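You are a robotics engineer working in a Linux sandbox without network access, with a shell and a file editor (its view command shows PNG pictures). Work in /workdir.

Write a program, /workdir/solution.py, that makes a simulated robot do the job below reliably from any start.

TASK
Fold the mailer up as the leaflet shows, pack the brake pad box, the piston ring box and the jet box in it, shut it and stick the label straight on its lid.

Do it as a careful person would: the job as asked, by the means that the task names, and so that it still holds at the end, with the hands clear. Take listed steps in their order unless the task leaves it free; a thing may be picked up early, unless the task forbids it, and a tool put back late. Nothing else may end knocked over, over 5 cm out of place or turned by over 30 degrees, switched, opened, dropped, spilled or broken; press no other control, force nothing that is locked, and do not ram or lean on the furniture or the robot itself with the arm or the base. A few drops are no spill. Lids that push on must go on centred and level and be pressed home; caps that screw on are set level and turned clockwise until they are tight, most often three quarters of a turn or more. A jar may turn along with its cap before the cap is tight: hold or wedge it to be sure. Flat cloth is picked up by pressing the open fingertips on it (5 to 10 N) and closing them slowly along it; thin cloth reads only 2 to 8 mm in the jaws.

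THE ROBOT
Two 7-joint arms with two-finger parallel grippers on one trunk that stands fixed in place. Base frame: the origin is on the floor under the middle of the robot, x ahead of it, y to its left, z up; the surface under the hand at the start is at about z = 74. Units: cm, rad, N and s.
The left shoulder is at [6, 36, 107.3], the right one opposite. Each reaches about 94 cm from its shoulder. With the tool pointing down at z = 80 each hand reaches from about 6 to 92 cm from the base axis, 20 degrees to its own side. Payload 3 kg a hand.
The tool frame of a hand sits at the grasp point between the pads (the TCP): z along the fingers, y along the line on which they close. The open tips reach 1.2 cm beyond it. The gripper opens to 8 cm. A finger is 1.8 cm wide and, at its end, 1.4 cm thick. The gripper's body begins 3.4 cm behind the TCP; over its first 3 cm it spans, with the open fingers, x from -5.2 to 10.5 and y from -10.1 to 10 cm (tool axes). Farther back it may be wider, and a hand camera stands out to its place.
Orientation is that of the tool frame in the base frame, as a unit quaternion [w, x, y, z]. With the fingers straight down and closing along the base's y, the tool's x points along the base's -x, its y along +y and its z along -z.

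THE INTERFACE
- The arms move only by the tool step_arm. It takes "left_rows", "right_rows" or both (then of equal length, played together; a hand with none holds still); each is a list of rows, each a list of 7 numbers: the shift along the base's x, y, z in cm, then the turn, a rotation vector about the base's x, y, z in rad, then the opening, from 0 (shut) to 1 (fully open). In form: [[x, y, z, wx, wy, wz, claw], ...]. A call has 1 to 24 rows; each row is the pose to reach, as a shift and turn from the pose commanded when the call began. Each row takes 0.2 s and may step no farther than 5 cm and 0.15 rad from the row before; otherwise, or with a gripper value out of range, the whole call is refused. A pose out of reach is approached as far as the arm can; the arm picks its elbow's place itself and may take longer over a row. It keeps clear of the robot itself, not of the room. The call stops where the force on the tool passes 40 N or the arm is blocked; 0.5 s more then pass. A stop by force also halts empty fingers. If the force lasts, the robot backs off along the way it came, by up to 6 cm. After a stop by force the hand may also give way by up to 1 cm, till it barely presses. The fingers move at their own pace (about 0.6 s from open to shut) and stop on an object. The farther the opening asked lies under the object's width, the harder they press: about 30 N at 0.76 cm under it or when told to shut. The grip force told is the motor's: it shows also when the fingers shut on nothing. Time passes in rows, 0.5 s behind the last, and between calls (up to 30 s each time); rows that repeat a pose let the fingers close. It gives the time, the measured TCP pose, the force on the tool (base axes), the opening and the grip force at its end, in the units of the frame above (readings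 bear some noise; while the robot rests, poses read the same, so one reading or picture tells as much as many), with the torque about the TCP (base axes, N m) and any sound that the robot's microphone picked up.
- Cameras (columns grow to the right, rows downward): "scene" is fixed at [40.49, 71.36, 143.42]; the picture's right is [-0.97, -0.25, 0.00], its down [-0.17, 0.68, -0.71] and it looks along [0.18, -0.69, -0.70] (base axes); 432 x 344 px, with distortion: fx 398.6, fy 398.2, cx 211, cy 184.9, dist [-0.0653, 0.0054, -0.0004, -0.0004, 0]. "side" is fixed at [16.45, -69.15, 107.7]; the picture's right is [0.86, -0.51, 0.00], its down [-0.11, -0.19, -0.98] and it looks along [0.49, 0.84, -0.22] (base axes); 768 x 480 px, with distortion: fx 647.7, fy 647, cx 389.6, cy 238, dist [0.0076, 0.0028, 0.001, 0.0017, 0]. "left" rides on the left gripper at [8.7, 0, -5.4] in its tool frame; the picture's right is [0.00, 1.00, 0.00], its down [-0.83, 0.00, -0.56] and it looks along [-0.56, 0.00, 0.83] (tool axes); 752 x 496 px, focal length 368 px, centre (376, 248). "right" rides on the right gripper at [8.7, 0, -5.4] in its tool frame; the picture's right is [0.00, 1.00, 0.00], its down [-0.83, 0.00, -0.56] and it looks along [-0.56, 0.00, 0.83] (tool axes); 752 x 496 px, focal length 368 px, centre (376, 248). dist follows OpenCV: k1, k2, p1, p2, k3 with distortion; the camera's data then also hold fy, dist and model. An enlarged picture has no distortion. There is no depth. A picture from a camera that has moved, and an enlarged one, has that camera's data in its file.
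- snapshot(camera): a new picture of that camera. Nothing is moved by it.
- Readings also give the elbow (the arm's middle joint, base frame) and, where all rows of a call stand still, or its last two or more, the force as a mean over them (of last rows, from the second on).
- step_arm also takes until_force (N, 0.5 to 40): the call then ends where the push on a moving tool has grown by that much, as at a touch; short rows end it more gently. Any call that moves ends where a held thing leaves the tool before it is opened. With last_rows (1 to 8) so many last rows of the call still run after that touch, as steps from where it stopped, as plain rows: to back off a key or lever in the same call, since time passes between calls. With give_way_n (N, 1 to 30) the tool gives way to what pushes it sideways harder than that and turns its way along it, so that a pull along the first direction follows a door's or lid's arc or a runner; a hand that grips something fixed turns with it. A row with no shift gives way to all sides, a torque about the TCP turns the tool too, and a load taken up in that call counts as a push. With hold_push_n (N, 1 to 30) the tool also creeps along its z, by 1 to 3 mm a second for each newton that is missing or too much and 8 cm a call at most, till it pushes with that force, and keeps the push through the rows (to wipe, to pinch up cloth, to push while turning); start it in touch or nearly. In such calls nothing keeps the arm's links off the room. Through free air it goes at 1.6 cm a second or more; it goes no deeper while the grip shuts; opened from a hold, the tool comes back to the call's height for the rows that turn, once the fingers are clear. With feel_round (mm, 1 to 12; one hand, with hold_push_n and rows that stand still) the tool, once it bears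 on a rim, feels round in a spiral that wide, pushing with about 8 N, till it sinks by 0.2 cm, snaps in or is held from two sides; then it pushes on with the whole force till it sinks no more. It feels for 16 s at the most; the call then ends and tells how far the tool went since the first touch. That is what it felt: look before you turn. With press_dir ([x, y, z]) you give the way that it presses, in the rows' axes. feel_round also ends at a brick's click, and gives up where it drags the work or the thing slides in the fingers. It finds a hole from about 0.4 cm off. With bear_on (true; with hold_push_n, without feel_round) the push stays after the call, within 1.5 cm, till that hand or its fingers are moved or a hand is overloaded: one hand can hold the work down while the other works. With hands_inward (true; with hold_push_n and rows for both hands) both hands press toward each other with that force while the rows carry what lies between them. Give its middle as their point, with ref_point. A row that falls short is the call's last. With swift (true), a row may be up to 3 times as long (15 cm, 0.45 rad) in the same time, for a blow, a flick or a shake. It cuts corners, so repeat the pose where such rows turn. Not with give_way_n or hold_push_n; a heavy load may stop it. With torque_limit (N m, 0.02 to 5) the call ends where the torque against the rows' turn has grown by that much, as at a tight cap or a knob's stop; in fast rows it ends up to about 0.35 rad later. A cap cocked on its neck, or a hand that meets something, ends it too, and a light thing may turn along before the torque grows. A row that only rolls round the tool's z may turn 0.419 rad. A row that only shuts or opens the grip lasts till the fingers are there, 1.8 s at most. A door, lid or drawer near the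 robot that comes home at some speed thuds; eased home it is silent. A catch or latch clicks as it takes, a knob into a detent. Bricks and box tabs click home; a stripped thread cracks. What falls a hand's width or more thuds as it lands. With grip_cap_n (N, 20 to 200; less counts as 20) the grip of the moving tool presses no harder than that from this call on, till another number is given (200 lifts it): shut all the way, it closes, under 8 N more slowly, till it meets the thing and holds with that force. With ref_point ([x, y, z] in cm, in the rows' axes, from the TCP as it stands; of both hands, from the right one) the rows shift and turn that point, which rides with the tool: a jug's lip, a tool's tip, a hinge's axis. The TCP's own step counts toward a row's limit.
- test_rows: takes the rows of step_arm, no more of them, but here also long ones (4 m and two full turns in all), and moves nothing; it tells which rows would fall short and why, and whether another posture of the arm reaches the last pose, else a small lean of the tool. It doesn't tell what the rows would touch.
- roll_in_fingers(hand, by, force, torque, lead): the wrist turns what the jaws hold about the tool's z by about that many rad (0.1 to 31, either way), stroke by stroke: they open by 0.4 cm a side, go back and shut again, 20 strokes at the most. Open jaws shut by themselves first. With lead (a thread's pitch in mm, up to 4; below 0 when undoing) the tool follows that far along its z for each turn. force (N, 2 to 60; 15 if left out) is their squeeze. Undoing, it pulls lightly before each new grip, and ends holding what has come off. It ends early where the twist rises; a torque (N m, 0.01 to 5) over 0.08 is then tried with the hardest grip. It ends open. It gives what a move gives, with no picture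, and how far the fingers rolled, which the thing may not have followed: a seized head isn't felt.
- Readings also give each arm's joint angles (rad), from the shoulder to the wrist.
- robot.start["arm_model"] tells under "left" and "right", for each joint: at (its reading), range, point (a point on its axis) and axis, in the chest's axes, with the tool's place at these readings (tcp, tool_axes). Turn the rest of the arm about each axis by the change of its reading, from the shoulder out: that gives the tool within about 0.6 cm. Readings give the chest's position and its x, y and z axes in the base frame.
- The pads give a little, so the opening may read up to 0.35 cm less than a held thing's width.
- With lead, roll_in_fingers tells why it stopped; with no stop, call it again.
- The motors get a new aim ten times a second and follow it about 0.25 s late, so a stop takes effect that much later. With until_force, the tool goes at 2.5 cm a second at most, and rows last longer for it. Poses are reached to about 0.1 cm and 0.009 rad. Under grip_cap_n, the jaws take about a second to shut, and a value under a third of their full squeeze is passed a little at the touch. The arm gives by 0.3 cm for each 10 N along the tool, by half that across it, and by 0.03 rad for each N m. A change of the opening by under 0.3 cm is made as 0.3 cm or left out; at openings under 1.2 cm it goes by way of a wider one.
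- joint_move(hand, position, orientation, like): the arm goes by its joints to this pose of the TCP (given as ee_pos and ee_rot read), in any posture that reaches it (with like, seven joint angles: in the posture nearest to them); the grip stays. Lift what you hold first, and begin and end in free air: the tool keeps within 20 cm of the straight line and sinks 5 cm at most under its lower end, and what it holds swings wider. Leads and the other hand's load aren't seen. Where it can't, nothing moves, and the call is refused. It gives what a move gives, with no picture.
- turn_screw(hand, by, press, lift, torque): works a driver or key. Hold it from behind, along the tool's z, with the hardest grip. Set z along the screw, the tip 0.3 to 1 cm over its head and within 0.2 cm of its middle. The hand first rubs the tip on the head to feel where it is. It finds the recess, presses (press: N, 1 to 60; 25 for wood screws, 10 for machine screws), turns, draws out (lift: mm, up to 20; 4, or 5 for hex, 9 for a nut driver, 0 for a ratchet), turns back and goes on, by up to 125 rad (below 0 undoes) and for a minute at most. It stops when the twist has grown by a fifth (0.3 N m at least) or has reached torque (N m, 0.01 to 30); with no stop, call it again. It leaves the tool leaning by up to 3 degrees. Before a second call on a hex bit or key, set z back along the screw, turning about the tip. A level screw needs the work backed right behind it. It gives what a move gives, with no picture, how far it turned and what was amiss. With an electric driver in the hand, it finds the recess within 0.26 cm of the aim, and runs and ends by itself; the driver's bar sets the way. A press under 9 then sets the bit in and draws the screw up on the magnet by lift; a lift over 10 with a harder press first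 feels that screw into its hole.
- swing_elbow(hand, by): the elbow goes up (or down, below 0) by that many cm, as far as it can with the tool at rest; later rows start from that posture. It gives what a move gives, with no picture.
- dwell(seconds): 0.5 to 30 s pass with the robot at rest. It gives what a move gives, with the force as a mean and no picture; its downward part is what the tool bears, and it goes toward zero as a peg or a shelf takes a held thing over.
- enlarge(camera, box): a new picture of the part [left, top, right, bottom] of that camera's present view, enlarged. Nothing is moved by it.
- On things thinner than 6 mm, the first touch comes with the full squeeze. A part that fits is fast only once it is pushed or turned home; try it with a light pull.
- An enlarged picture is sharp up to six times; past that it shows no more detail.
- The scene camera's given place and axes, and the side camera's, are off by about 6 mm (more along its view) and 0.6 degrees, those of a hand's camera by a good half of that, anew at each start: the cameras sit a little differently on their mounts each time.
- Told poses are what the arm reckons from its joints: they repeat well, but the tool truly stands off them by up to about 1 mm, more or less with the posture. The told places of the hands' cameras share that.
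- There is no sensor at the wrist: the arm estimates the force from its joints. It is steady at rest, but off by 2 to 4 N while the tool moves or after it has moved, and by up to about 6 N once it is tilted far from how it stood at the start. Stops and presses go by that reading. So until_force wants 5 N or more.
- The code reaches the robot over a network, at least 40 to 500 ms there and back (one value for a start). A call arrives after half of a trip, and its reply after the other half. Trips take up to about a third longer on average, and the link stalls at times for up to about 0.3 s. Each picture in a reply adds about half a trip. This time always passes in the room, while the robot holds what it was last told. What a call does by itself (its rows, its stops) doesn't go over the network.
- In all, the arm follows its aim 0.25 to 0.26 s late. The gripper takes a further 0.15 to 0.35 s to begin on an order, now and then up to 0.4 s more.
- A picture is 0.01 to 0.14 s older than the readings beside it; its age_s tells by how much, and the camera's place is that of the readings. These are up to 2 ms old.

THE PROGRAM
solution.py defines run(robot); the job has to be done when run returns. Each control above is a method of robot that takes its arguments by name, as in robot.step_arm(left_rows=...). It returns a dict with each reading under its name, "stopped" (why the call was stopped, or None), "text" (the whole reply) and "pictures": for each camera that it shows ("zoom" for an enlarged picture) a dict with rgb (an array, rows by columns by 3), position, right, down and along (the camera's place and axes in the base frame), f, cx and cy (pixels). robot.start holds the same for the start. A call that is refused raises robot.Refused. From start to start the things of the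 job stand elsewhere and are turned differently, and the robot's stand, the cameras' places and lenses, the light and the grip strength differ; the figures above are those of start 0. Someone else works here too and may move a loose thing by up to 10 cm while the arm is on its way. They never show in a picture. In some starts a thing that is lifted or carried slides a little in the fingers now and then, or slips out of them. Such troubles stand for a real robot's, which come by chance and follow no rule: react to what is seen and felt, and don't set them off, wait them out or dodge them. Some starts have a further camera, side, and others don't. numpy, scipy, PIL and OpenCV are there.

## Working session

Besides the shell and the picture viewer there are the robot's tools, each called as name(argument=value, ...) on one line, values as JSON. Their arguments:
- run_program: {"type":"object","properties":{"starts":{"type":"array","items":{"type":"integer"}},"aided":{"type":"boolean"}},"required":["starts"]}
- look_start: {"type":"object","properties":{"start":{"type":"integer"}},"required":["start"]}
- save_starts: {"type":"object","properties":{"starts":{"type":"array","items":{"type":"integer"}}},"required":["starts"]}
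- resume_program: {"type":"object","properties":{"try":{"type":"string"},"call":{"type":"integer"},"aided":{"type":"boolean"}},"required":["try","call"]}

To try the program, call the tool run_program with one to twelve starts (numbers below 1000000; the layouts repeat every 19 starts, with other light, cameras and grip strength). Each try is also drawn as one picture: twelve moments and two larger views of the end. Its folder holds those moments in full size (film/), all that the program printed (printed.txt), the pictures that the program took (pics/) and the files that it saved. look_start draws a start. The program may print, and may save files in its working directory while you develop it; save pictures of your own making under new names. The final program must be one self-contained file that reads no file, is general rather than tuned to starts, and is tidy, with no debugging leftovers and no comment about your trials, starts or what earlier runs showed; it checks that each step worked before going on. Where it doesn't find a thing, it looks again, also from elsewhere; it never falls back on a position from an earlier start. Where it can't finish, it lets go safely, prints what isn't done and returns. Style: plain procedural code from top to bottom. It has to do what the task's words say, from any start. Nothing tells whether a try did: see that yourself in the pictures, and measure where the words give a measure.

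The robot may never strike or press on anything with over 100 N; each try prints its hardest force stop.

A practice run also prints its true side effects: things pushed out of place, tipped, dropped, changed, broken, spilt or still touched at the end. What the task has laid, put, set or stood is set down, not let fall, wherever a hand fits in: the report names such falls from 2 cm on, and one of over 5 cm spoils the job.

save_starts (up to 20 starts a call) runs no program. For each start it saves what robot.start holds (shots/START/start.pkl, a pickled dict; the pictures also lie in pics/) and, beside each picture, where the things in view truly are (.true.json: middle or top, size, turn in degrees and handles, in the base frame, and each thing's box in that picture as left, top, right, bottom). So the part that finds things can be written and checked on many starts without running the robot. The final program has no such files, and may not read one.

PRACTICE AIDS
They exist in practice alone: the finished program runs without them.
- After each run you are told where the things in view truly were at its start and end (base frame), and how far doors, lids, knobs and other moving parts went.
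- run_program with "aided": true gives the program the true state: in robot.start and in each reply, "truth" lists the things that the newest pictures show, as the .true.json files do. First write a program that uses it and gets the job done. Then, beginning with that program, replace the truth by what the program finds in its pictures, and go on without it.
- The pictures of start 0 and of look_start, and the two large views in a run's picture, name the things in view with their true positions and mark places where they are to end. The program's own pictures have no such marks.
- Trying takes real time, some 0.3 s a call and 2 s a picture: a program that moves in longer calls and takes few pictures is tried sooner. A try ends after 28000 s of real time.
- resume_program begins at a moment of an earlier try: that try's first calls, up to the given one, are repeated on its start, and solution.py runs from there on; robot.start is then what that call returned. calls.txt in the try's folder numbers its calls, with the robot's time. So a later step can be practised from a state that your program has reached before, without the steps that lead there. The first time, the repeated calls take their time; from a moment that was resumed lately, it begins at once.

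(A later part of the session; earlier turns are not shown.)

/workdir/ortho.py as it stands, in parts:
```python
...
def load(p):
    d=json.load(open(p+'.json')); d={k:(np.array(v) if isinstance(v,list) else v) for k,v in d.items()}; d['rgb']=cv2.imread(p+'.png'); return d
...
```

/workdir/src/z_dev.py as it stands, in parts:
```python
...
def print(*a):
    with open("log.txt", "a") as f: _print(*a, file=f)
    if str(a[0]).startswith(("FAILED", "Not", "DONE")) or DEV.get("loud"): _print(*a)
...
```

```bash
cd /workdir && ls runs | tail -15 && ls runs/092_start110 runs/092_start110/film && cat runs/092_start110/printed.txt && tail -60 runs/092_start110/calls.txt
```

```text
087_start103
088_start103
089_start103
090_start103
091_start103
092_start110
092_start111
092_start112
092_start113
092_start114
092_start115
092_start116
092_start117
092_start118
092_start122
runs/092_start110:
calls.txt
film
film.png
pics
printed.txt
solution.py

runs/092_start110/film:
00_0s.png
01_26s.png
02_56s.png
03_100s.png
04_129s.png
05_191s.png
06_265s.png
07_329s.png
08_417s.png
09_520s.png
10_683s.png
11_819s.png
Stopped because a hand could not go its way. Not done: packing the boxes, shutting the lid, sticking the label on.
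288 695.6 s step_arm
289 697.9 s step_arm
290 701.3 s step_arm
291 701.4 s snapshot
292 704.0 s step_arm
293 704.1 s snapshot
294 710.1 s step_arm
295 711.4 s step_arm
296 712.5 s step_arm
297 714.4 s step_arm
298 716.6 s step_arm
299 719.9 s step_arm
300 720.0 s snapshot
301 722.6 s step_arm
302 722.7 s snapshot
303 728.7 s step_arm
304 729.9 s step_arm
305 731.0 s step_arm
306 732.8 s step_arm
307 735.0 s step_arm
308 738.3 s step_arm
309 738.4 s snapshot
310 741.0 s step_arm
311 741.1 s snapshot
312 747.0 s step_arm
313 748.3 s step_arm
314 749.8 s step_arm
315 751.8 s step_arm
316 754.1 s step_arm
317 757.5 s step_arm
318 757.6 s snapshot
319 760.4 s step_arm
320 760.5 s snapshot
321 766.5 s step_arm
322 767.8 s step_arm
323 769.3 s step_arm
324 771.4 s step_arm
325 773.6 s step_arm
326 777.0 s step_arm
327 777.1 s snapshot
328 780.4 s step_arm
329 780.6 s snapshot
330 786.5 s step_arm
331 787.7 s step_arm
332 789.5 s step_arm
333 791.4 s step_arm
334 793.6 s step_arm
335 796.8 s step_arm
336 797.0 s snapshot
337 800.4 s step_arm
338 800.5 s snapshot
339 807.2 s step_arm
340 808.4 s step_arm
341 809.1 s step_arm
342 810.3 s step_arm
343 812.9 s step_arm
344 814.5 s step_arm
345 815.6 s step_arm
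346 817.4 s step_arm
347 819.0 s step_arm
```

```bash
cd /workdir && cat src/e_pack.py
```

```text
# ---------------------------------------------------------------- packing

# Where each box goes on the mailer's floor, and how far in front of its middle it is gripped.
SLOTS = {"brake pad box": (0.3, 3.4, 0.0), "jet box": (-2.75, -2.75, -0.2), "piston ring box": (2.4, -3.1, 1.9)}


def hand_blocks(width):
    """The hand as blocks in its own frame, each as lows and highs."""
    half = width / 2
    blocks = [((-2.1, -10.1, -5), (2.1, 10.1, -3.4)), ((-3.2, -10.1, -10), (3.2, 10.1, -5)), ((3, -2.2, -9.5), (10.5, 2.2, -3.5)),
              ((-5.2, -1.7, -8.5), (0, 1.7, -4.5)), ((-5, -5, -28), (5, 5, -10))]
    for side in (1, -1):
        blocks += [((-0.9, side * half, -1.2), (0.9, side * (half + FINGER), TIP)),
                   ((-1, side * half, -3.4), (1, side * (half + 2.4), -1.2))]
    return np.sort(np.array(blocks, float), 1)


def clearance(frame, width, points):
    blocks = hand_blocks(width)
    outside = np.abs(apply(inverse(frame), points)[:, None] - blocks.mean(1)) - (blocks[:, 1] - blocks[:, 0]) / 2
    return float((np.linalg.norm(outside.clip(0), axis=2) + outside.max(2).clip(None, 0)).min())


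def filled(frame, low, high, spacing=0.7):
    axes = [np.linspace(a, b, int((b - a) / spacing) + 2) for a, b in zip(low, high)]
    return apply(frame, np.stack(np.meshgrid(*axes), -1).reshape(-1, 3))


def leaflet_points(view):
    """Points in the leaflet, which shows as a large pale patch at the back and leans away from its foot."""
    level, cell = job["box"][2, 3], 0.5
    xs, ys = job["edge"][0, 3] + np.arange(30, 62, cell), np.arange(-20, 60, cell)
    redder, greener, brighter = colours(view, wood_colour(view))
    view = {**view, "pale": np.float32((redder + greener < -0.2) & (brighter > 0.6))}
    pale, seen = plan_view(view, "pale", shift(0, 0, level), xs, ys)
    count, parts, sizes, _ = cv2.connectedComponentsWithStats(np.uint8(seen & (pale > 0.5)))
    wide = [k for k in range(1, count) if sizes[k, cv2.CC_STAT_WIDTH] * cell > 14]
    rows, columns = np.nonzero(np.isin(parts, wide))
    feet = [(xs[rows[columns == column].min()], ys[column]) for column in np.unique(columns)]
    points = [(x + 0.25 * height + back, y + askew * height, level + height)
              for x, y in feet for height in range(1, 30, 2) for back, askew in ((0, 0), (2, 0.1), (2, -0.1), (4, 0))]
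    return np.array(points).reshape(-1, 3)


def obstacles(name, boxes, leaflet):
    """Points in the leaflet, in the mailer's body, wings and flap, and in the other boxes."""
    mailer = (((-6.3, -10, 0), (6.3, 10, RIM)), ((5.5, -14.9, 7), (7.5, 14.9, 19)), ((5.5, -8.3, 19), (7.5, 8.3, 26)))
    others = [filled(frame, *corners(CARTONS[other])[[0, 6]]) for other, frame in boxes.items() if other != name]
    return np.vstack([leaflet] + [filled(job["box"], *part, 1.2) for part in mailer] + others)


def room_for(frame, width, points):
    """How far the left hand, on its way down to a pose, and its wrist and forearm stay from these points."""
    back = unit(SHOULDER - frame[:2, 3])
    arm = [apply(frame, (0, 0, -21)) + vec(*(way * back), 0.2 * (way - 9)) for way in (9, 17, 25, 33)]
    hand = [clearance(shift(0, 0, up) @ frame, width, points) for up in (0, 4, 8)]
    return min(np.linalg.norm(points[:, None] - arm, axis=2).min() - 8, *hand)


def carton_grip(name, frame):
    """The hand on a box, so high that the box hangs well below the fingertips."""
    return frame @ tool((-SLOTS[name][2], 0, CARTONS[name][2] - 0.85 + TIP), -Z, -X)


def open_for(name):
    return CARTONS[name][1] + 1.2


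def best_grip(name, boxes, leaflet):
    """Of the ways round in which a box fits its slot, the one that leaves the hand most room; and that room."""
    points, choices = obstacles(name, boxes, leaflet), []
    for angle in range(0, 360, 90 if CARTONS[name][0] == CARTONS[name][1] else 180):
        grip = carton_grip(name, boxes[name] @ turn(Z, angle))
        roll = np.degrees(attitude(grip)[2])
        if -100 < roll < 160:
            choices.append((min(room_for(grip, open_for(name), points), 1.2) - abs(roll - 45) / 900, grip))
    return max(choices, key=lambda choice: choice[0])


def stretch(frame):
    return np.linalg.norm(frame[:2, 3] - SHOULDER)


def high_above(frame):
    """A pose high enough to clear the lid, over this one or as near to that as the arm reaches."""
    share = max(0, 1 - 68 / stretch(frame))
    return shift(*(share * (SHOULDER - frame[:2, 3])), 28) @ frame


def fingertips_at(place, points):
    """The pose with most room in which the shut fingers touch a place, leaning outward as far as the reach asks."""
    far = stretch(pose(place))
    spots = [tool(place, vec(*(sin(slant) * unit(place[:2] - SHOULDER)), -cos(slant)), camera) @ shift(0, 0, -TIP)
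             for slant in ([20, 0] if far < 72 else [20] if far < 83 else [28]) for camera in (-X, Y)]
    return max(spots, key=lambda spot: min(2, room_for(spot, 0, points)))


def draw_carton(name, boxes, leaflet):
    """Press on a box that is out of reach or hemmed in, and slide it to where it can be gripped."""
    points, top = obstacles(name, boxes, leaflet), apply(boxes[name], (0, 0, CARTONS[name][2] + 0.3))
    top[:2] += np.clip(stretch(boxes[name]) - 86, 0, 1.6) * unit(SHOULDER - top[:2])
    spot = fingertips_at(top, points)

    def room(way):
        moved = shift(*way) @ boxes[name]
        gap = min(np.linalg.norm(points - top - share * way, axis=1).min() for share in (0.5, 1)) - 4
        grip = best_grip(name, {**boxes, name: moved}, leaflet)[0]
        return min(0.8, 76 - stretch(moved), gap, grip, room_for(shift(*way) @ spot, 0, points)) - abs(way[1]) / 100

    ways = [length * vec(cos(angle), sin(angle), 0) for length in (6, 9) for angle in range(0, 360, 30)]
    outermost = max(top[1], job["box"][1, 3] + 28)
    way = max((way for way in ways if top[1] + way[1] < outermost + 0.1 and top[0] + way[0] > job["edge"][0, 3] + 6), key=room)
    if move({LEFT: [(high_above(spot), 0), spot @ shift(0, 0, -6)]}) and touch_down(LEFT, spot, 7):
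        move({LEFT: shift(*way) @ aim[LEFT]}, step=0.6, **pushing(LEFT))
    note("drawn", at=apply(inverse(job["box"]), top), r=20, way=way[:2], room=room(way))
    leave(LEFT, 5 * Z - 2 * aim[LEFT][:3, 2])


def tip_over(name, frame, height, boxes, leaflet):
    """Push a box that has come to stand on its edge near its top, toward the freer side, till it lies flat again."""
    points, foot = obstacles(name, boxes, leaflet), frame[:3, 3]
    way = max((frame[:3, 0], -frame[:3, 0]),
              key=lambda way: min(4, np.linalg.norm(points - foot - 4 * way, axis=1).min()) - way[1] / 10)
    spot = fingertips_at(foot - 4 * way + (height - 1) * Z, points)
    if move({LEFT: [(high_above(spot), 0), shift(0, 0, 6) @ spot]}):
        move({LEFT: [spot, shift(*(4.5 * way)) @ spot]}, step=0.5, until_force=8)
    note("tipped", at=apply(inverse(job["box"]), foot), r=20, way=way[:2])
    leave(LEFT, 5 * Z)


def look_into_mailer(hand):
    """Look at the folded mailer from above, take up its true place and give the picture."""
    for reach, aside, height in ((3, 2, 30), (11, 2, 30), (11, 5, 33), (11, -1, 32)):
        go({hand: in_box(tool((-4, aside * hand, height), (-sin(10), 0, -cos(10)), -X))})
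        view = look(hand)
        frame, share = find_mailer(view, job["box"], reach)
        if share > 0.6:
            moved = np.linalg.norm(frame[:3, 3] - job["box"][:3, 3])
            job["box"] = frame
            if moved < 2.5:
                return view
    raise Failed("the folded mailer was not found")


def in_mailer(places):
    return np.all(np.abs(apply(inverse(job["box"]), places)[..., :2]) < (HALF_DEPTH, HALF_WIDTH), -1)


def shows_inside(view, name):
    """Whether a part of a box shows in the mailer, however it lies there."""
    pixels = np.argwhere(cv2.medianBlur(np.uint8(colour_mask(view, name, 10)), 5))[:, ::-1]
    return in_mailer(on_level(view, pixels, job["box"][2, 3] + 2)).sum() > 150


def find_cartons(names):
    """Look over the table, from several places if need be, for boxes that lie flat, boxes on edge and the leaflet."""
    level, lying, standing, leaflet = job["box"][2, 3], {}, {}, []

    def wanted(place):
        return not in_mailer(place) and 0 < place[0] - job["edge"][0, 3] < 64 and place[1] > job["box"][1, 3] - 15

    for x, y in ((11, 27), (2, 22), (18, 10), (18, 38)):
        go({LEFT: (in_box(tool((x, y, 40), -Z, -X)), 8)})
        view = look(LEFT)
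        leaflet.append(leaflet_points(view))
        for name in [name for name in names if name not in lying]:
            length, width, height = CARTONS[name]
            sizes = (length, width, height), (height, length, width), (height, width, length)
            flat, *on_edge = [find_block(view, name, size, level, wanted) or (None, 1) for size in sizes]
            for (frame, misfit), size in zip(on_edge, sizes[1:]):
                if misfit < min(0.15, flat[1] / 3):
                    standing[name] = frame, size[2]
            if flat[1] < 0.35:
                lying[name] = flat[0]
        if len(lying) == len(names):
            break
    return lying, [(name, *standing[name]) for name in standing if name not in lying], np.vstack(leaflet)


def pick_carton(name, boxes, leaflet):
    """Look from close by at a box, which lies on the table or on another box, and take it; whether the hand holds it."""
    def near(place):
        return np.linalg.norm(place - boxes[name][:3, 3]) < 4.5

    grip = best_grip(name, boxes, leaflet)[1]
    go({LEFT: [(high_above(grip), 8), shift(0, 0, 12) @ grip]})
    for _ in range(2):
        view = look(LEFT)
        fit, stacked = (find_block(view, name, CARTONS[name], job["box"][2, 3] + up, near) for up in (0, 1.7))
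        if not fit:
            return False
        if stacked and stacked[1] < min(0.1, fit[1] - 0.03):
            fit = stacked
        if fit[1] < 0.25:
            boxes[name] = fit[0]
        room, grip = best_grip(name, boxes, leaflet)
        if room < 0:
            return False
        go({LEFT: shift(0, 0, 5) @ grip})
    note("hover", pic=False, xy=fit[0][:3, 3], yaw=yaw_of(fit[0]), misfit=fit[1])
    go({LEFT: (shift(0, 0, 1.6) @ grip, open_for(name))})
    if move({LEFT: grip}, step=0.4, until_force=8):
        set_jaws(LEFT, 0, grip_cap_n=20)
    move({LEFT: shift(0, 0, 3) @ grip}, step=1.0, carrying=True)
    return holds(name)


def holds(name):
    return abs(opening(LEFT) - CARTONS[name][1]) < 0.6


def carry_carton(name):
    """Carry the held box low over the table, round the lid's wing to the mailer's side; whether it is still held."""
    height = aim[LEFT][2, 3] - job["box"][2, 3]
    behind, beside = (in_box(tool((x, 23, height), -Z, Y)) for x in (19, -1))
    away = shift(*(0.3 * difference(aim[LEFT], behind)[0])) @ aim[LEFT]
    return move({LEFT: [away, behind, beside]}, step=3, carrying=True) and holds(name)


def place_carton(name, push):
    """Lower the held box into its slot, leaning so that the hand's body dips between the walls, and push it back."""
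    x, y, _ = SLOTS[name]
    frame = shift(x, y, CARD + 1.15) @ turn(X, 9 * np.sign(y))
    grip = in_box(carton_grip(name, frame))
    over = shift(*(8 * Z - 1.5 * job["box"][:3, 0])) @ grip
    outside = pose(apply(job["box"], (-1, 17, 0)) + (over[2, 3] - job["box"][2, 3]) * Z, over[:3, :3])
    if not move({LEFT: [shift(0, 0, 3) @ aim[LEFT], outside]}, step=3, carrying=True) or not holds(name):
        return
    if move({LEFT: [over, shift(0, 0, 6.5) @ grip]}, step=3, carrying=True) and holds(name):
        move({LEFT: grip}, step=0.5, until_force=8)
        go({LEFT: shift(*(push * job["box"][:3, 0])) @ aim[LEFT]}, step=0.2)
        note("lowered")
        set_jaws(LEFT, CARTONS[name][1] + 0.6)
        go({LEFT: [shift(0, 0, 7) @ aim[LEFT], over]}, step=1.5)


def set_down():
    """Lower a box that the left hand still holds till it stands, and let go of it."""
    if opening(LEFT) > 3:
        move({LEFT: shift(0, 0, job["box"][2, 3] + 1.9 - aim[LEFT][2, 3]) @ aim[LEFT]}, step=0.5, until_force=8)
    set_jaws(LEFT, 8)


def make_room():
    """Slide the folded mailer to the right, so that its lid stands clear of the left arm's way to the boxes."""
    go_park(LEFT)
    place = job["box"] @ shift(0, -max(8, job["box"][1, 3] + 2), 0)
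    while not within_reach(RIGHT, apply(place, (-9, -10.5, 0))):
        place = place @ shift(0, 0.5, 0)
    slide_mailer(RIGHT, place)


def pack():
    """Put the boxes in one by one, in their order where there is room to grip them, until all are seen inside."""
    misses = 0
    for attempt in range(16):
        unwind(LEFT, 0.6)
        view = look_into_mailer(LEFT)
        missing = [name for name in CARTONS if not find_block(view, name, CARTONS[name], job["box"][2, 3] + CARD, in_mailer)]
        boxes, standing, leaflet = find_cartons(missing) if missing else ({}, [], None)
        if not boxes and not standing:
            missing = [name for name in missing if not shows_inside(view, name)]
            break
        rooms = {name: min(0.2, best_grip(name, boxes, leaflet)[0]) for name in CARTONS if name in boxes}
        name = max(rooms, key=rooms.get, default=None)
        note("chosen", pic=False, rooms=list(rooms.values()), standing=len(standing), leaf=len(leaflet))
        if standing and (attempt % 2 or not boxes):
            tip_over(*standing[0], boxes, leaflet)
        elif rooms[name] < 0.2 or stretch(boxes[name]) > 77.5 or misses > 1:
            draw_carton(name, boxes, leaflet)
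            misses = 0
        else:
            misses = 0 if pick_carton(name, boxes, leaflet) else misses + 1
            if not misses and carry_carton(name):
                place_carton(name, 0.6 if missing == ["jet box"] else 0)
        if jaws[LEFT] == 0:
            set_down()
        go({LEFT: high_above(aim[LEFT])})
    if missing:
        raise Failed("not packed: the " + " and the ".join(missing))
    go_park(LEFT)
```

View /workdir/runs/092_start110/film.png

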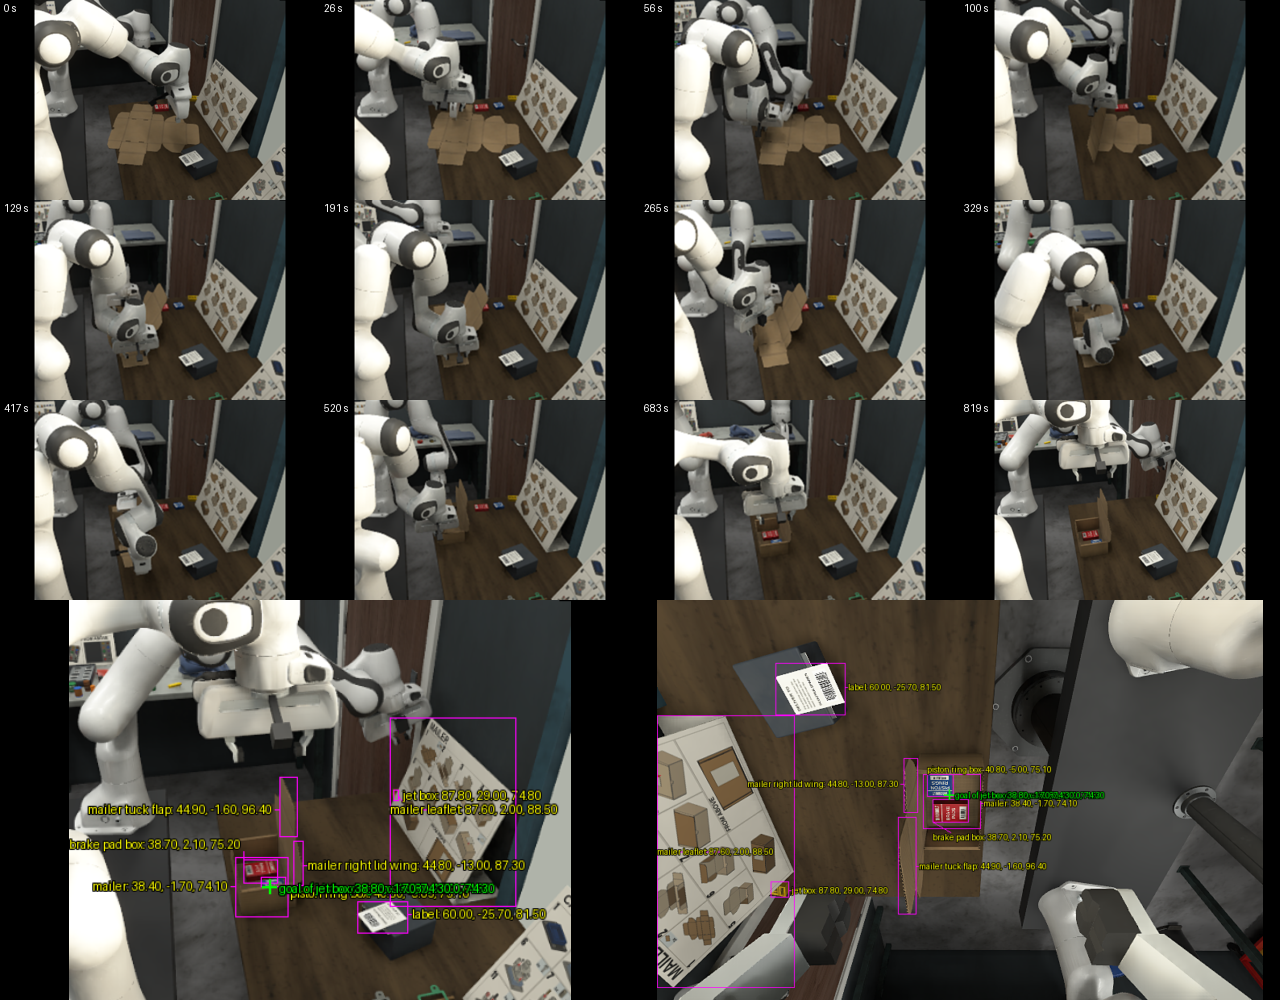

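```bash
cd /workdir && cat src/c_motion.py && ls runs/092_start110/pics | tail -70 | tr '\n' ' '
```

```text
# ---------------------------------------------------------------- moving

class Failed(Exception):
    """A step could not be finished."""


state = {}
aim, jaws, pins = {}, {}, {}


def measured(hand):
    w, x, y, z = state["reply"][NAME[hand] + "_ee_rot"]
    return pose(state["reply"][NAME[hand] + "_ee_pos"], Rotation.from_quat([x, y, z, w]).as_matrix())


def opening(hand):
    return state["reply"][NAME[hand] + "_opening"]


def begin(robot):
    state.update(robot=robot, reply=robot.dwell(seconds=0.5), sounds="")
    for hand in (LEFT, RIGHT):
        aim[hand], jaws[hand] = measured(hand), min(8.0, opening(hand))


def wait(seconds):
    state["reply"] = state["robot"].dwell(seconds=seconds)
    state["sounds"] += state["reply"]["text"]


def plan_rows(ways, step, spin):
    """Cut the hands' ways, lists of poses or of (pose, jaw width), into equally many short rows."""
    stops = {}
    for hand, way in ways.items():
        stops[hand] = [(aim[hand], jaws[hand])]
        for stop in way if isinstance(way, list) else [way]:
            target, width = stop if isinstance(stop, tuple) else (stop, stops[hand][-1][1])
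            stops[hand].append((stops[hand][-1][0] if target is None else target, width))
    longest = max(map(len, stops.values()))
    rows = {hand: [] for hand in ways}
    for i in range(1, longest):
        legs = {hand: (way[min(i, len(way)) - 1], way[min(i, len(way) - 1)]) for hand, way in stops.items()}
        sizes = [4 * np.linalg.norm(difference(between(a[0], b[0], k / 4), between(a[0], b[0], (k + 1) / 4)), axis=1)
                 / (step, spin) for a, b in legs.values() for k in range(4)]
        count = max(1, int(np.ceil(np.max(sizes) - 1e-6)))
        for hand, (a, b) in legs.items():
            rows[hand] += [(between(a[0], b[0], (k + 1) / count), b[1]) for k in range(count)]
    return rows


def relative_rows(hand, rows):
    return [[*map(float, np.concatenate(difference(aim[hand], target))), float(np.clip(width / 8, 0, 1))]
            for target, width in rows]


def send(rows, **options):
    state["reply"] = state["robot"].step_arm(
        **{NAME[hand] + "_rows": relative_rows(hand, rows[hand]) for hand in rows}, **options)
    state["sounds"] += state["reply"]["text"]
    return state["reply"]["stopped"] or ""


def pushing(hand):
    """The options of a move in which a hand keeps pushing down, and goes on with that afterwards."""
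    return {"hold_push_n": pins[hand], "press_dir": [0, 0, -1], "bear_on": True}


def still_pressing(hand):
    return NAME[hand] + "_still pressing with" in state["reply"]


def bear_down(hand):
    """Make a hand push down and stay so; a stop of either hand ends a push, so it may have to be asked again."""
    for _ in range(4):
        send({hand: [(aim[hand], jaws[hand])] * 6}, **pushing(hand))
        if still_pressing(hand):
            return
        aim[hand] = measured(hand)
    raise Failed("a hand could not keep the work pressed down")


def move(ways, step=4.0, spin=0.13, slack=1.2, carrying=False, **options):
    """Move one hand or both along their ways. False where something stopped them or they fell short."""
    rows = plan_rows(ways, step, spin)
    done, jolts = 0, 0
    while done < len(next(iter(rows.values()))):
        part = {hand: rows[hand][done:done + min(24, int(2.6 / spin))] for hand in rows}
        stopped = send(part, **options)
        row = re.search(r"row (\d+)", stopped)
        count = min(int(row.group(1)) if row else 24, len(next(iter(part.values()))))
        short = False
        for hand in part:
            aim[hand], jaws[hand] = part[hand][count - 1]
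            off, askew = np.linalg.norm(difference(aim[hand], measured(hand)), axis=1)
            if stopped or off > slack or askew > slack / 10:
                aim[hand], short = measured(hand), True
        resting = [hand for hand in pins if hand not in part and (stopped or not still_pressing(hand))]
        for hand in resting:
            aim[hand] = measured(hand)
            bear_down(hand)
        jolts += any(NAME[hand] + " hand" in stopped for hand in resting)
        harmless = "held thing" in stopped and not carrying or any(NAME[hand] + " hand" in stopped for hand in resting)
        if short and (not harmless or jolts > 2):
            return False
        done += count
        if short:
            bridges = plan_rows({hand: part[hand][count - 1] for hand in part}, step, spin)
            rows = {hand: rows[hand][:done] + bridges[hand] + rows[hand][done:] for hand in rows}
    return True


def go(ways, **options):
    if not move(ways, **options):
        raise Failed("a hand could not go its way")


def by_joints(hand, target):
    """Go to a pose in free air by the joints, in the arm's plainest posture with its elbow up."""
    x, y = target[:2, 3] - SHOULDER * (1, hand)
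    heading = -hand * np.arctan2(y, x)
    turned = Rotation.from_matrix(target[:3, :3]).as_quat()
    arms("before")
    state["reply"] = state["robot"].joint_move(
        hand=NAME[hand], position=target[:3, 3].tolist(), orientation=np.roll(turned, 1).tolist(),
        like=[heading, -0.5, 0, 2.6, 0, 0.9, heading - hand * attitude(target)[2]])
    aim[hand] = measured(hand)
    arms("by joints")


def park(hand):
    return in_box(tool((-2, 27 * hand, 34), -Z, hand * Y)), 8


def unwind(hand, leeway=1.0):
    """Where an arm's elbow has swung far round on its way, take the free hand aside and bring the elbow back up."""
    if not -1.1 < state["reply"][NAME[hand] + "_joint angles"][2] / leeway < 0.7:
        move({hand: park(hand)})
        by_joints(hand, park(hand)[0])


def go_park(*hands):
    move({hand: park(hand) for hand in hands})
    for hand in hands:
        unwind(hand, 0.4)


def travel(hand, target, width):
    """Bring a free hand to a pose in the air; where a joint runs into its end, go on by the joints."""
    unwind(hand)
    if move({hand: (target, width)}):
        return
    if state["reply"]["stopped"]:
        raise Failed("a hand met something on its way")
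    by_joints(hand, target)
    go({hand: (target, width)})


def set_jaws(hand, width, **options):
    move({hand: [(None, width)] * 2}, **options)


def look(hand):
    return make_view(hand, state["robot"].snapshot(camera=NAME[hand])["pictures"][NAME[hand]])
015_right.json 015_right.png 018_right.json 018_right.png 021_right.json 021_right.png 026_right.json 026_right.png 030_right.json 030_right.png 035_right.json 035_right.png 080_right.json 080_right.png 091_left.json 091_left.png 135_right.json 135_right.png 158_right.json 158_right.png 184_left.json 184_left.png 198_right.json 198_right.png 239_left.json 239_left.png 277_left.json 277_left.png 279_left.json 279_left.png 281_left.json 281_left.png 283_left.json 283_left.png 301_left.json 301_left.png 304_left.json 304_left.png 306_left.json 306_left.png 308_left.json 308_left.png 323_left.json 323_left.png 326_left.json 326_left.png 334_left.json 334_left.png 336_left.json 336_left.png 344_left.json 344_left.png 346_left.json 346_left.png 353_left.json 353_left.png 355_left.json 355_left.png 362_left.json 362_left.png 365_left.json 365_left.png 372_left.json 372_left.png 374_left.json 374_left.png 381_left.json 381_left.png 383_left.json 383_left.png 
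```

```bash
cd /workdir && cat mont.py; python3 - <<'E'
from PIL import Image, ImageDraw
import json
ns=[279,304,326,336,346,355,365,374,383]
W,H=500,330
im=Image.new('RGB',(W*3,H*3))
for i,n in enumerate(ns):
    p=Image.open(f'runs/092_start110/pics/{n:03d}_left.png').resize((W,H))
    ImageDraw.Draw(p).text((5,5),str(n),fill='yellow')
    im.paste(p,(i%3*W,i//3*H))
    j=json.load(open(f'runs/092_start110/pics/{n:03d}_left.json'))
    print(n,j.get('position'))
im.save('v/a.png')
E
sed -n 255,290p runs/092_start110/calls.txt | tr '\n' ';'
```

```text
import sys,pickle,numpy as np,cv2
def mont(ims,cols,w):
    out=[]
    for im in ims:
        h=int(w*0.66)
        s=min(w/im.shape[1],h/im.shape[0])
        r=cv2.resize(im,None,fx=s,fy=s,interpolation=cv2.INTER_AREA)
        c=np.zeros((h,w,3),np.uint8); c[:r.shape[0],:r.shape[1]]=r[:h,:w]; out.append(c)
    while len(out)%cols: out.append(np.zeros_like(out[0]))
    return np.vstack([np.hstack(out[i:i+cols]) for i in range(0,len(out),cols)])
if __name__=='__main__':
    for cam in ['scene','side','left','right']:
        ims=[pickle.load(open(f'shots/{s}/start.pkl','rb'))['pictures'][cam]['rgb'][:,:,::-1] for s in range(19)]
        cv2.imwrite(f'v/all_{cam}.png',mont(ims,4,480))
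279 [40.56, 25.29, 119.52]
304 [40.54, 25.21, 119.54]
326 [40.57, 25.46, 119.53]
336 [40.62, 25.55, 119.6]
346 [40.67, 25.46, 119.51]
355 [40.67, 25.42, 119.56]
365 [40.58, 25.42, 119.54]
374 [40.57, 25.43, 119.49]
383 [40.47, 25.36, 119.42]
255 633.8 s step_arm;256 635.8 s step_arm;257 639.1 s step_arm;258 640.2 s joint_move;259 643.5 s step_arm;260 643.6 s snapshot;261 646.1 s step_arm;262 646.3 s snapshot;263 650.9 s step_arm;264 651.0 s snapshot;265 652.5 s step_arm;266 652.6 s snapshot;267 654.0 s step_arm;268 655.4 s step_arm;269 656.8 s step_arm;270 658.6 s step_arm;271 659.9 s step_arm;272 663.1 s step_arm;273 666.8 s step_arm;274 669.0 s step_arm;275 672.2 s step_arm;276 673.1 s step_arm;277 674.5 s step_arm;278 676.5 s step_arm;279 678.6 s step_arm;280 679.8 s step_arm;281 680.0 s snapshot;282 682.6 s step_arm;283 682.7 s snapshot;284 688.3 s step_arm;285 689.4 s step_arm;286 692.8 s step_arm;287 694.0 s step_arm;288 695.6 s step_arm;289 697.9 s step_arm;290 701.3 s step_arm;
```

View /workdir/v/a.png

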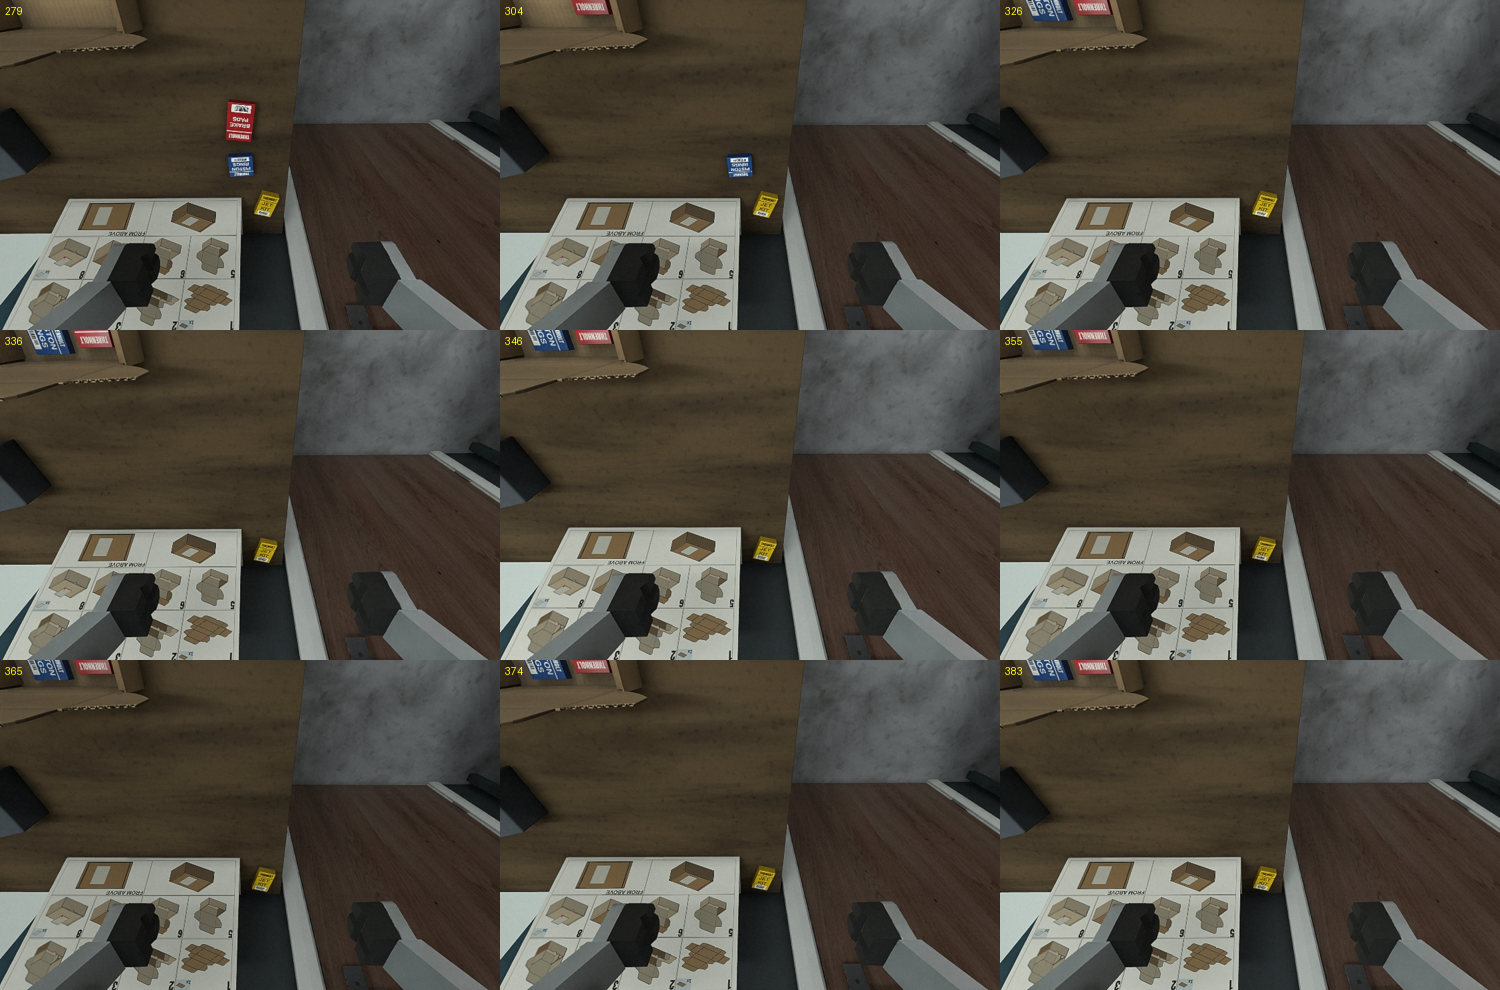

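```bash
cd /workdir && cat src/z_dev.py; cat build.py; cat lg.sh; sed -n 1,30p src/x_exp.py; grep -n "def touch_down" -A22 src/d_fold.py; grep -n "def leave" -A14 src/*.py
```

```text
# ---------------------------------------------------------------- dev only
import pickle, base64, zlib, traceback
np.set_printoptions(precision=1, suppress=True, linewidth=200)
_print = print
def print(*a):
    with open("log.txt", "a") as f: _print(*a, file=f)
    if str(a[0]).startswith(("FAILED", "Not", "DONE")) or DEV.get("loud"): _print(*a)
DEV = {"n": 0, "ims": [], "cams": {}}
ABBR = {"front wall": "F", "back wall": "B", "lid": "lid", "tuck flap": "flap"}
for _s in ("left", "right"):
    for _k, _v in (("front ear", "fe"), ("back ear", "be"), ("outer wall", "o"), ("wall top", "t"), ("inner wall", "i"), ("lid wing", "w")):
        ABBR[_s + " " + _k] = _s[0].upper() + _v


class Counter:
    def __init__(self, robot): self.r = robot; self.Refused = robot.Refused; self.start = robot.start
    def __getattr__(self, name):
        def call(**kw):
            out = getattr(self.r, name)(**kw); DEV["n"] += 1
            if name in ("step_arm", "joint_move", "swing_elbow"):
                with open("joints.txt", "a") as f:
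                    _print(DEV["n"], traceback.extract_stack()[-4].name, *np.round(np.concatenate([out[h + k] for h in ("left", "right") for k in ("_joint angles", "_ee_pos", "_ee_rot")]), 3).tolist(), file=f)
                lines = [l for l in out["text"].split("\n") if l and not l.startswith(("clock", "left_", "right_", "chest", "left joints", "right joints", "truth"))]
                t = " ".join(lines)
                if (out["stopped"] and "until_force" not in kw) or any(w in t for w in ("short", "sound", "heard", "click", "thud")):
                    print("  #%d" % DEV["n"], (out["stopped"] or "")[:70], t.replace(out["stopped"] or "@", "").replace("; the commanded pose is now the measured one", "")[:200])
            return out
        return call


def note(tag, pic=True, at=(0, 0, 7), r=22, **kw):
    if not DEV.get("notes", True): return
    robot = state["robot"]; name = DEV.get("cam", "side")
    c = DEV["cams"].get(name) or DEV["cams"]["scene"]; name = name if name in DEV["cams"] else "scene"
    p = apply(job["box"], at) - c["position"]; z = p @ c["along"]
    u = vec(c["cx"] + c["f"] * (p @ c["right"]) / z, c["cy"] + c["f"] * (p @ c["down"]) / z); s = r * c["f"] / z
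    H, W = c["size"]; b = [max(0, u[0] - s), max(0, u[1] - s * .68), min(W, u[0] + s), min(H, u[1] + s * .68)]
    o = robot.enlarge(camera=name, box=[int(x) for x in b]); tr = o.get("truth", []); DEV["truth"] = {t["name"]: t for t in tr}
    txt = " ".join("%s=%.0f" % (ABBR.get(t["name"][7:], t["name"]), t["now"]) for t in sorted(tr, key=lambda t: t["name"]) if abs(t.get("now", 0)) > 1.5)
    txt = " ".join(w for w in txt.split() if w not in ("Li=98", "Ri=98", "Lo=90", "Ro=90", "Lt=81", "Rt=81", "Lbe=90", "Rbe=90", "Lfe=90", "Rfe=90", "F=90"))
    m = DEV["truth"].get("mailer")
    if m: txt += " M=%s" % np.array([*apply(inverse(job["box"]), m["centre"]), wrap(m["yaw"] + 90 - yaw_of(job["box"]), 180), m["tilt"]])
    if m and DEV.get("boxes"):
        F = upright(*m["centre"][:2], 74, yaw_of(job["box"]) + wrap(m["yaw"] + 90 - yaw_of(job["box"]), 180))
        txt += " " + " ".join("%s%s" % (k[0], np.round(apply(inverse(F), DEV["truth"][k]["centre"]), 2).tolist()) for k in CARTONS if k in DEV["truth"] and in_mailer(DEV["truth"][k]["centre"]))
    print("[%d] %s: %s | L%s %.2f R%s %.2f" % (DEV["n"], tag, txt, np.round(force(LEFT)).astype(int), opening(LEFT), np.round(force(RIGHT)).astype(int), opening(RIGHT)),
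          *["%s=%s" % (k, np.round(v, 2)) for k, v in kw.items()])
    save_ck(str(DEV["n"]))
    if pic:
        im = cv2.resize(np.ascontiguousarray(o["pictures"]["zoom"]["rgb"][:, :, ::-1]), (440, 300), interpolation=cv2.INTER_AREA)
        cv2.putText(im, "%d %s" % (DEV["n"], tag), (4, 16), 0, 0.55, (0, 255, 255), 1, cv2.LINE_AA)
        DEV["ims"].append(im); k = (len(DEV["ims"]) - 1) // 9; I = DEV["ims"][k * 9:]; I = I + [I[0] * 0] * (-len(I) % 3)
        cv2.imwrite("m%d.jpg" % k, np.vstack([np.hstack(I[i:i + 3]) for i in range(0, len(I), 3)]))


def run(robot):
    if RESUME:
        ck = pickle.loads(zlib.decompress(base64.b64decode(RESUME)))
        DEV.update(n=ck["n"], cams=ck["cams"]); begin(Counter(robot))
        job.update(ck["job"]); mount.update(ck["mount"]); aim.update(ck["aim"]); jaws.update(ck["jaws"]); pins.update(ck.get("pins", {}))
    else:
        for k in ("side", "scene"):
            p = robot.start["pictures"].get(k)
            if p: DEV["cams"][k] = {**{q: np.array(p[q], float) for q in ("position", "right", "down", "along", "f", "cx", "cy")}, "size": p["rgb"].shape[:2]}
        begin(Counter(robot))
    DEV.update(OPTS)
    for name in STAGES:
        try: eval(name if "(" in name else name + "()")
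        except (Failed, robot.Refused) as e:
            print("FAILED in", name, e, [f.lineno for f in traceback.extract_tb(e.__traceback__)][2:]); DEV["notes"] = True; note("failed"); return
        save_ck("".join(ch for ch in name.replace(" ", "2") if ch.isalnum() or ch in "_-"))


    print("DONE", DEV["n"])


def save_ck(name):
    pickle.dump(dict(n=DEV["n"], cams=DEV["cams"], job={k: v for k, v in job.items() if k != "survey"}, mount=mount, aim=aim, jaws=jaws, pins=pins), open("ck_%s.pkl" % name, "wb"))


def arms(tag=""):
    r = state["reply"]
    print(tag, *["%s j%s e%s f%s" % (n[0], np.round(r[n + "_joint angles"], 2).tolist(), np.round(r[n + "_elbow"]).astype(int), np.round(r[n + "_contact_force"]).astype(int)) for n in ("left", "right")])
import sys,glob,pickle,base64,zlib
# usage: build.py "stage1;stage2" [try ck] [opts]
ALL='survey;locate_label;drag_to_edge;take_front_wall;crease_back_wall;fold_front_ears;fold_back_ears;raise_side_wall(RIGHT);roll_side_wall(RIGHT);let_go_of_wall(RIGHT);hold_front_wall(RIGHT);release_back_wall(LEFT);slide_back;raise_side_wall(LEFT);roll_side_wall(LEFT);let_go_of_wall(LEFT);make_room;let_go_of_front_wall(RIGHT);pack;move_mailer_in;fold_wings;fold_flap(LEFT);release_wing(RIGHT);lower_lid(LEFT);push_lid_down(LEFT);go_park(LEFT);take_label;look_into_mailer(LEFT);go_park( LEFT);lay_label;press_label;check_label'.split(';')
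def expand(t):
    if '..' not in t: return [t]
    a,b=t.split('..'); return ALL[ALL.index(a) if a else 0:ALL.index(b)+1 if b else None]
stages=[x for t in sys.argv[1].split(';') for x in expand(t)]; res=''; opts='{}'
rest=sys.argv[2:]
if rest and rest[-1].startswith('{'): opts=rest.pop()
if rest:
    raw=open(f'runs/{rest[0]}/ck_{rest[1]}.pkl','rb').read(); res=base64.b64encode(zlib.compress(raw)).decode(); print('resume',rest[0],'call',pickle.loads(raw)['n'])
src=''.join(open(f).read() for f in sorted(glob.glob('src/[a-x]_*.py')))+open('src/z_dev.py').read()
src+=f'\nSTAGES={stages!r}\nRESUME={res!r}\nOPTS={opts}\n'
compile(src,'solution.py','exec'); open('solution.py','w').write(src)
import lint; lint.lint()
#!/bin/bash
# lg.sh RUN [n] : last lines of each start's log
for d in runs/$1_start*; do echo "== $d"; grep -v "blank:\|survey\|\] label:\|hover\|chosen\|opened\|\] fit\|pressed:" $d/log.txt | cut -c1-${3:-170} | tail -${2:-5}; done


def lab(tag, pic=True):
    note(tag, at=(-1, -2, 8), r=8, pic=pic)
    t = DEV["truth"].get("label")
    if t: print("     label", np.round(apply(inverse(label_place()), t["centre"]), 2), round(t["yaw"] + 90 - yaw_of(job["box"]), 1), round(t["tilt"]))


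def tab(tag, hand=RIGHT):
    n = NAME[hand]
    if not DEV.get("notes", True): return
    o = state["robot"].enlarge(camera="scene", box=[0, 0, 432, 344])
    T = {t["name"]: t for t in o.get("truth", [])}; save_ck(str(DEV["n"]))
    a, b, c = (T.get("mailer %s %s" % (n, k), {"now": 0})["now"] for k in ("outer wall", "wall top", "inner wall"))
    print("[%d] %s o%.1f t%.1f i%.1f | F%s w%.2f z%.2f clicks %d" % (DEV["n"], tag, a, b, c, np.round(force(hand)).astype(int), opening(hand), measured(hand)[2, 3] - TIP - 74, state["sounds"].count("click")))


def force(hand):
    return np.array(state["reply"][NAME[hand] + "_contact_force"], float)
91:def touch_down(hand, target, push):
92-    """Come down on a place until the fingers touch, and stay there with this push; False if nothing is there."""
93-    if not move({hand: shift(0, 0, 0.9) @ target}):
94-        return False
95-    aim[hand] = measured(hand)
96-    if move({hand: shift(0, 0, -1.1) @ target}, step=0.15, until_force=5):
97-        return False
98-    pins[hand] = push
99-    bear_down(hand)
100-    return True
101-
102-
103-def press_down(hand, target, push):
104-    if not touch_down(hand, target, push):
105-        raise Failed("the fingers did not find what they were to press on")
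106-
107-
108-def pinch(hand, layers, what):
109-    """Shut a hand on so many layers of card; a stop by force halts the fingers, so they may be told again."""
110-    for _ in range(3):
111-        set_jaws(hand, 0, grip_cap_n=200)
112-        note("pinch " + what)
113-        if -0.2 < opening(hand) - layers * CARD < 0.4:
src/d_fold.py:84:def leave(hand, way):
src/d_fold.py-85-    """Draw a hand off what it pressed on, and take up its measured place again."""
src/d_fold.py-86-    pins.pop(hand, None)
src/d_fold.py-87-    go({hand: shift(*way) @ aim[hand]}, slack=2.5)
src/d_fold.py-88-    aim[hand] = measured(hand)
src/d_fold.py-89-
src/d_fold.py-90-
src/d_fold.py-91-def touch_down(hand, target, push):
src/d_fold.py-92-    """Come down on a place until the fingers touch, and stay there with this push; False if nothing is there."""
src/d_fold.py-93-    if not move({hand: shift(0, 0, 0.9) @ target}):
src/d_fold.py-94-        return False
src/d_fold.py-95-    aim[hand] = measured(hand)
src/d_fold.py-96-    if move({hand: shift(0, 0, -1.1) @ target}, step=0.15, until_force=5):
src/d_fold.py-97-        return False
src/d_fold.py-98-    pins[hand] = push
```

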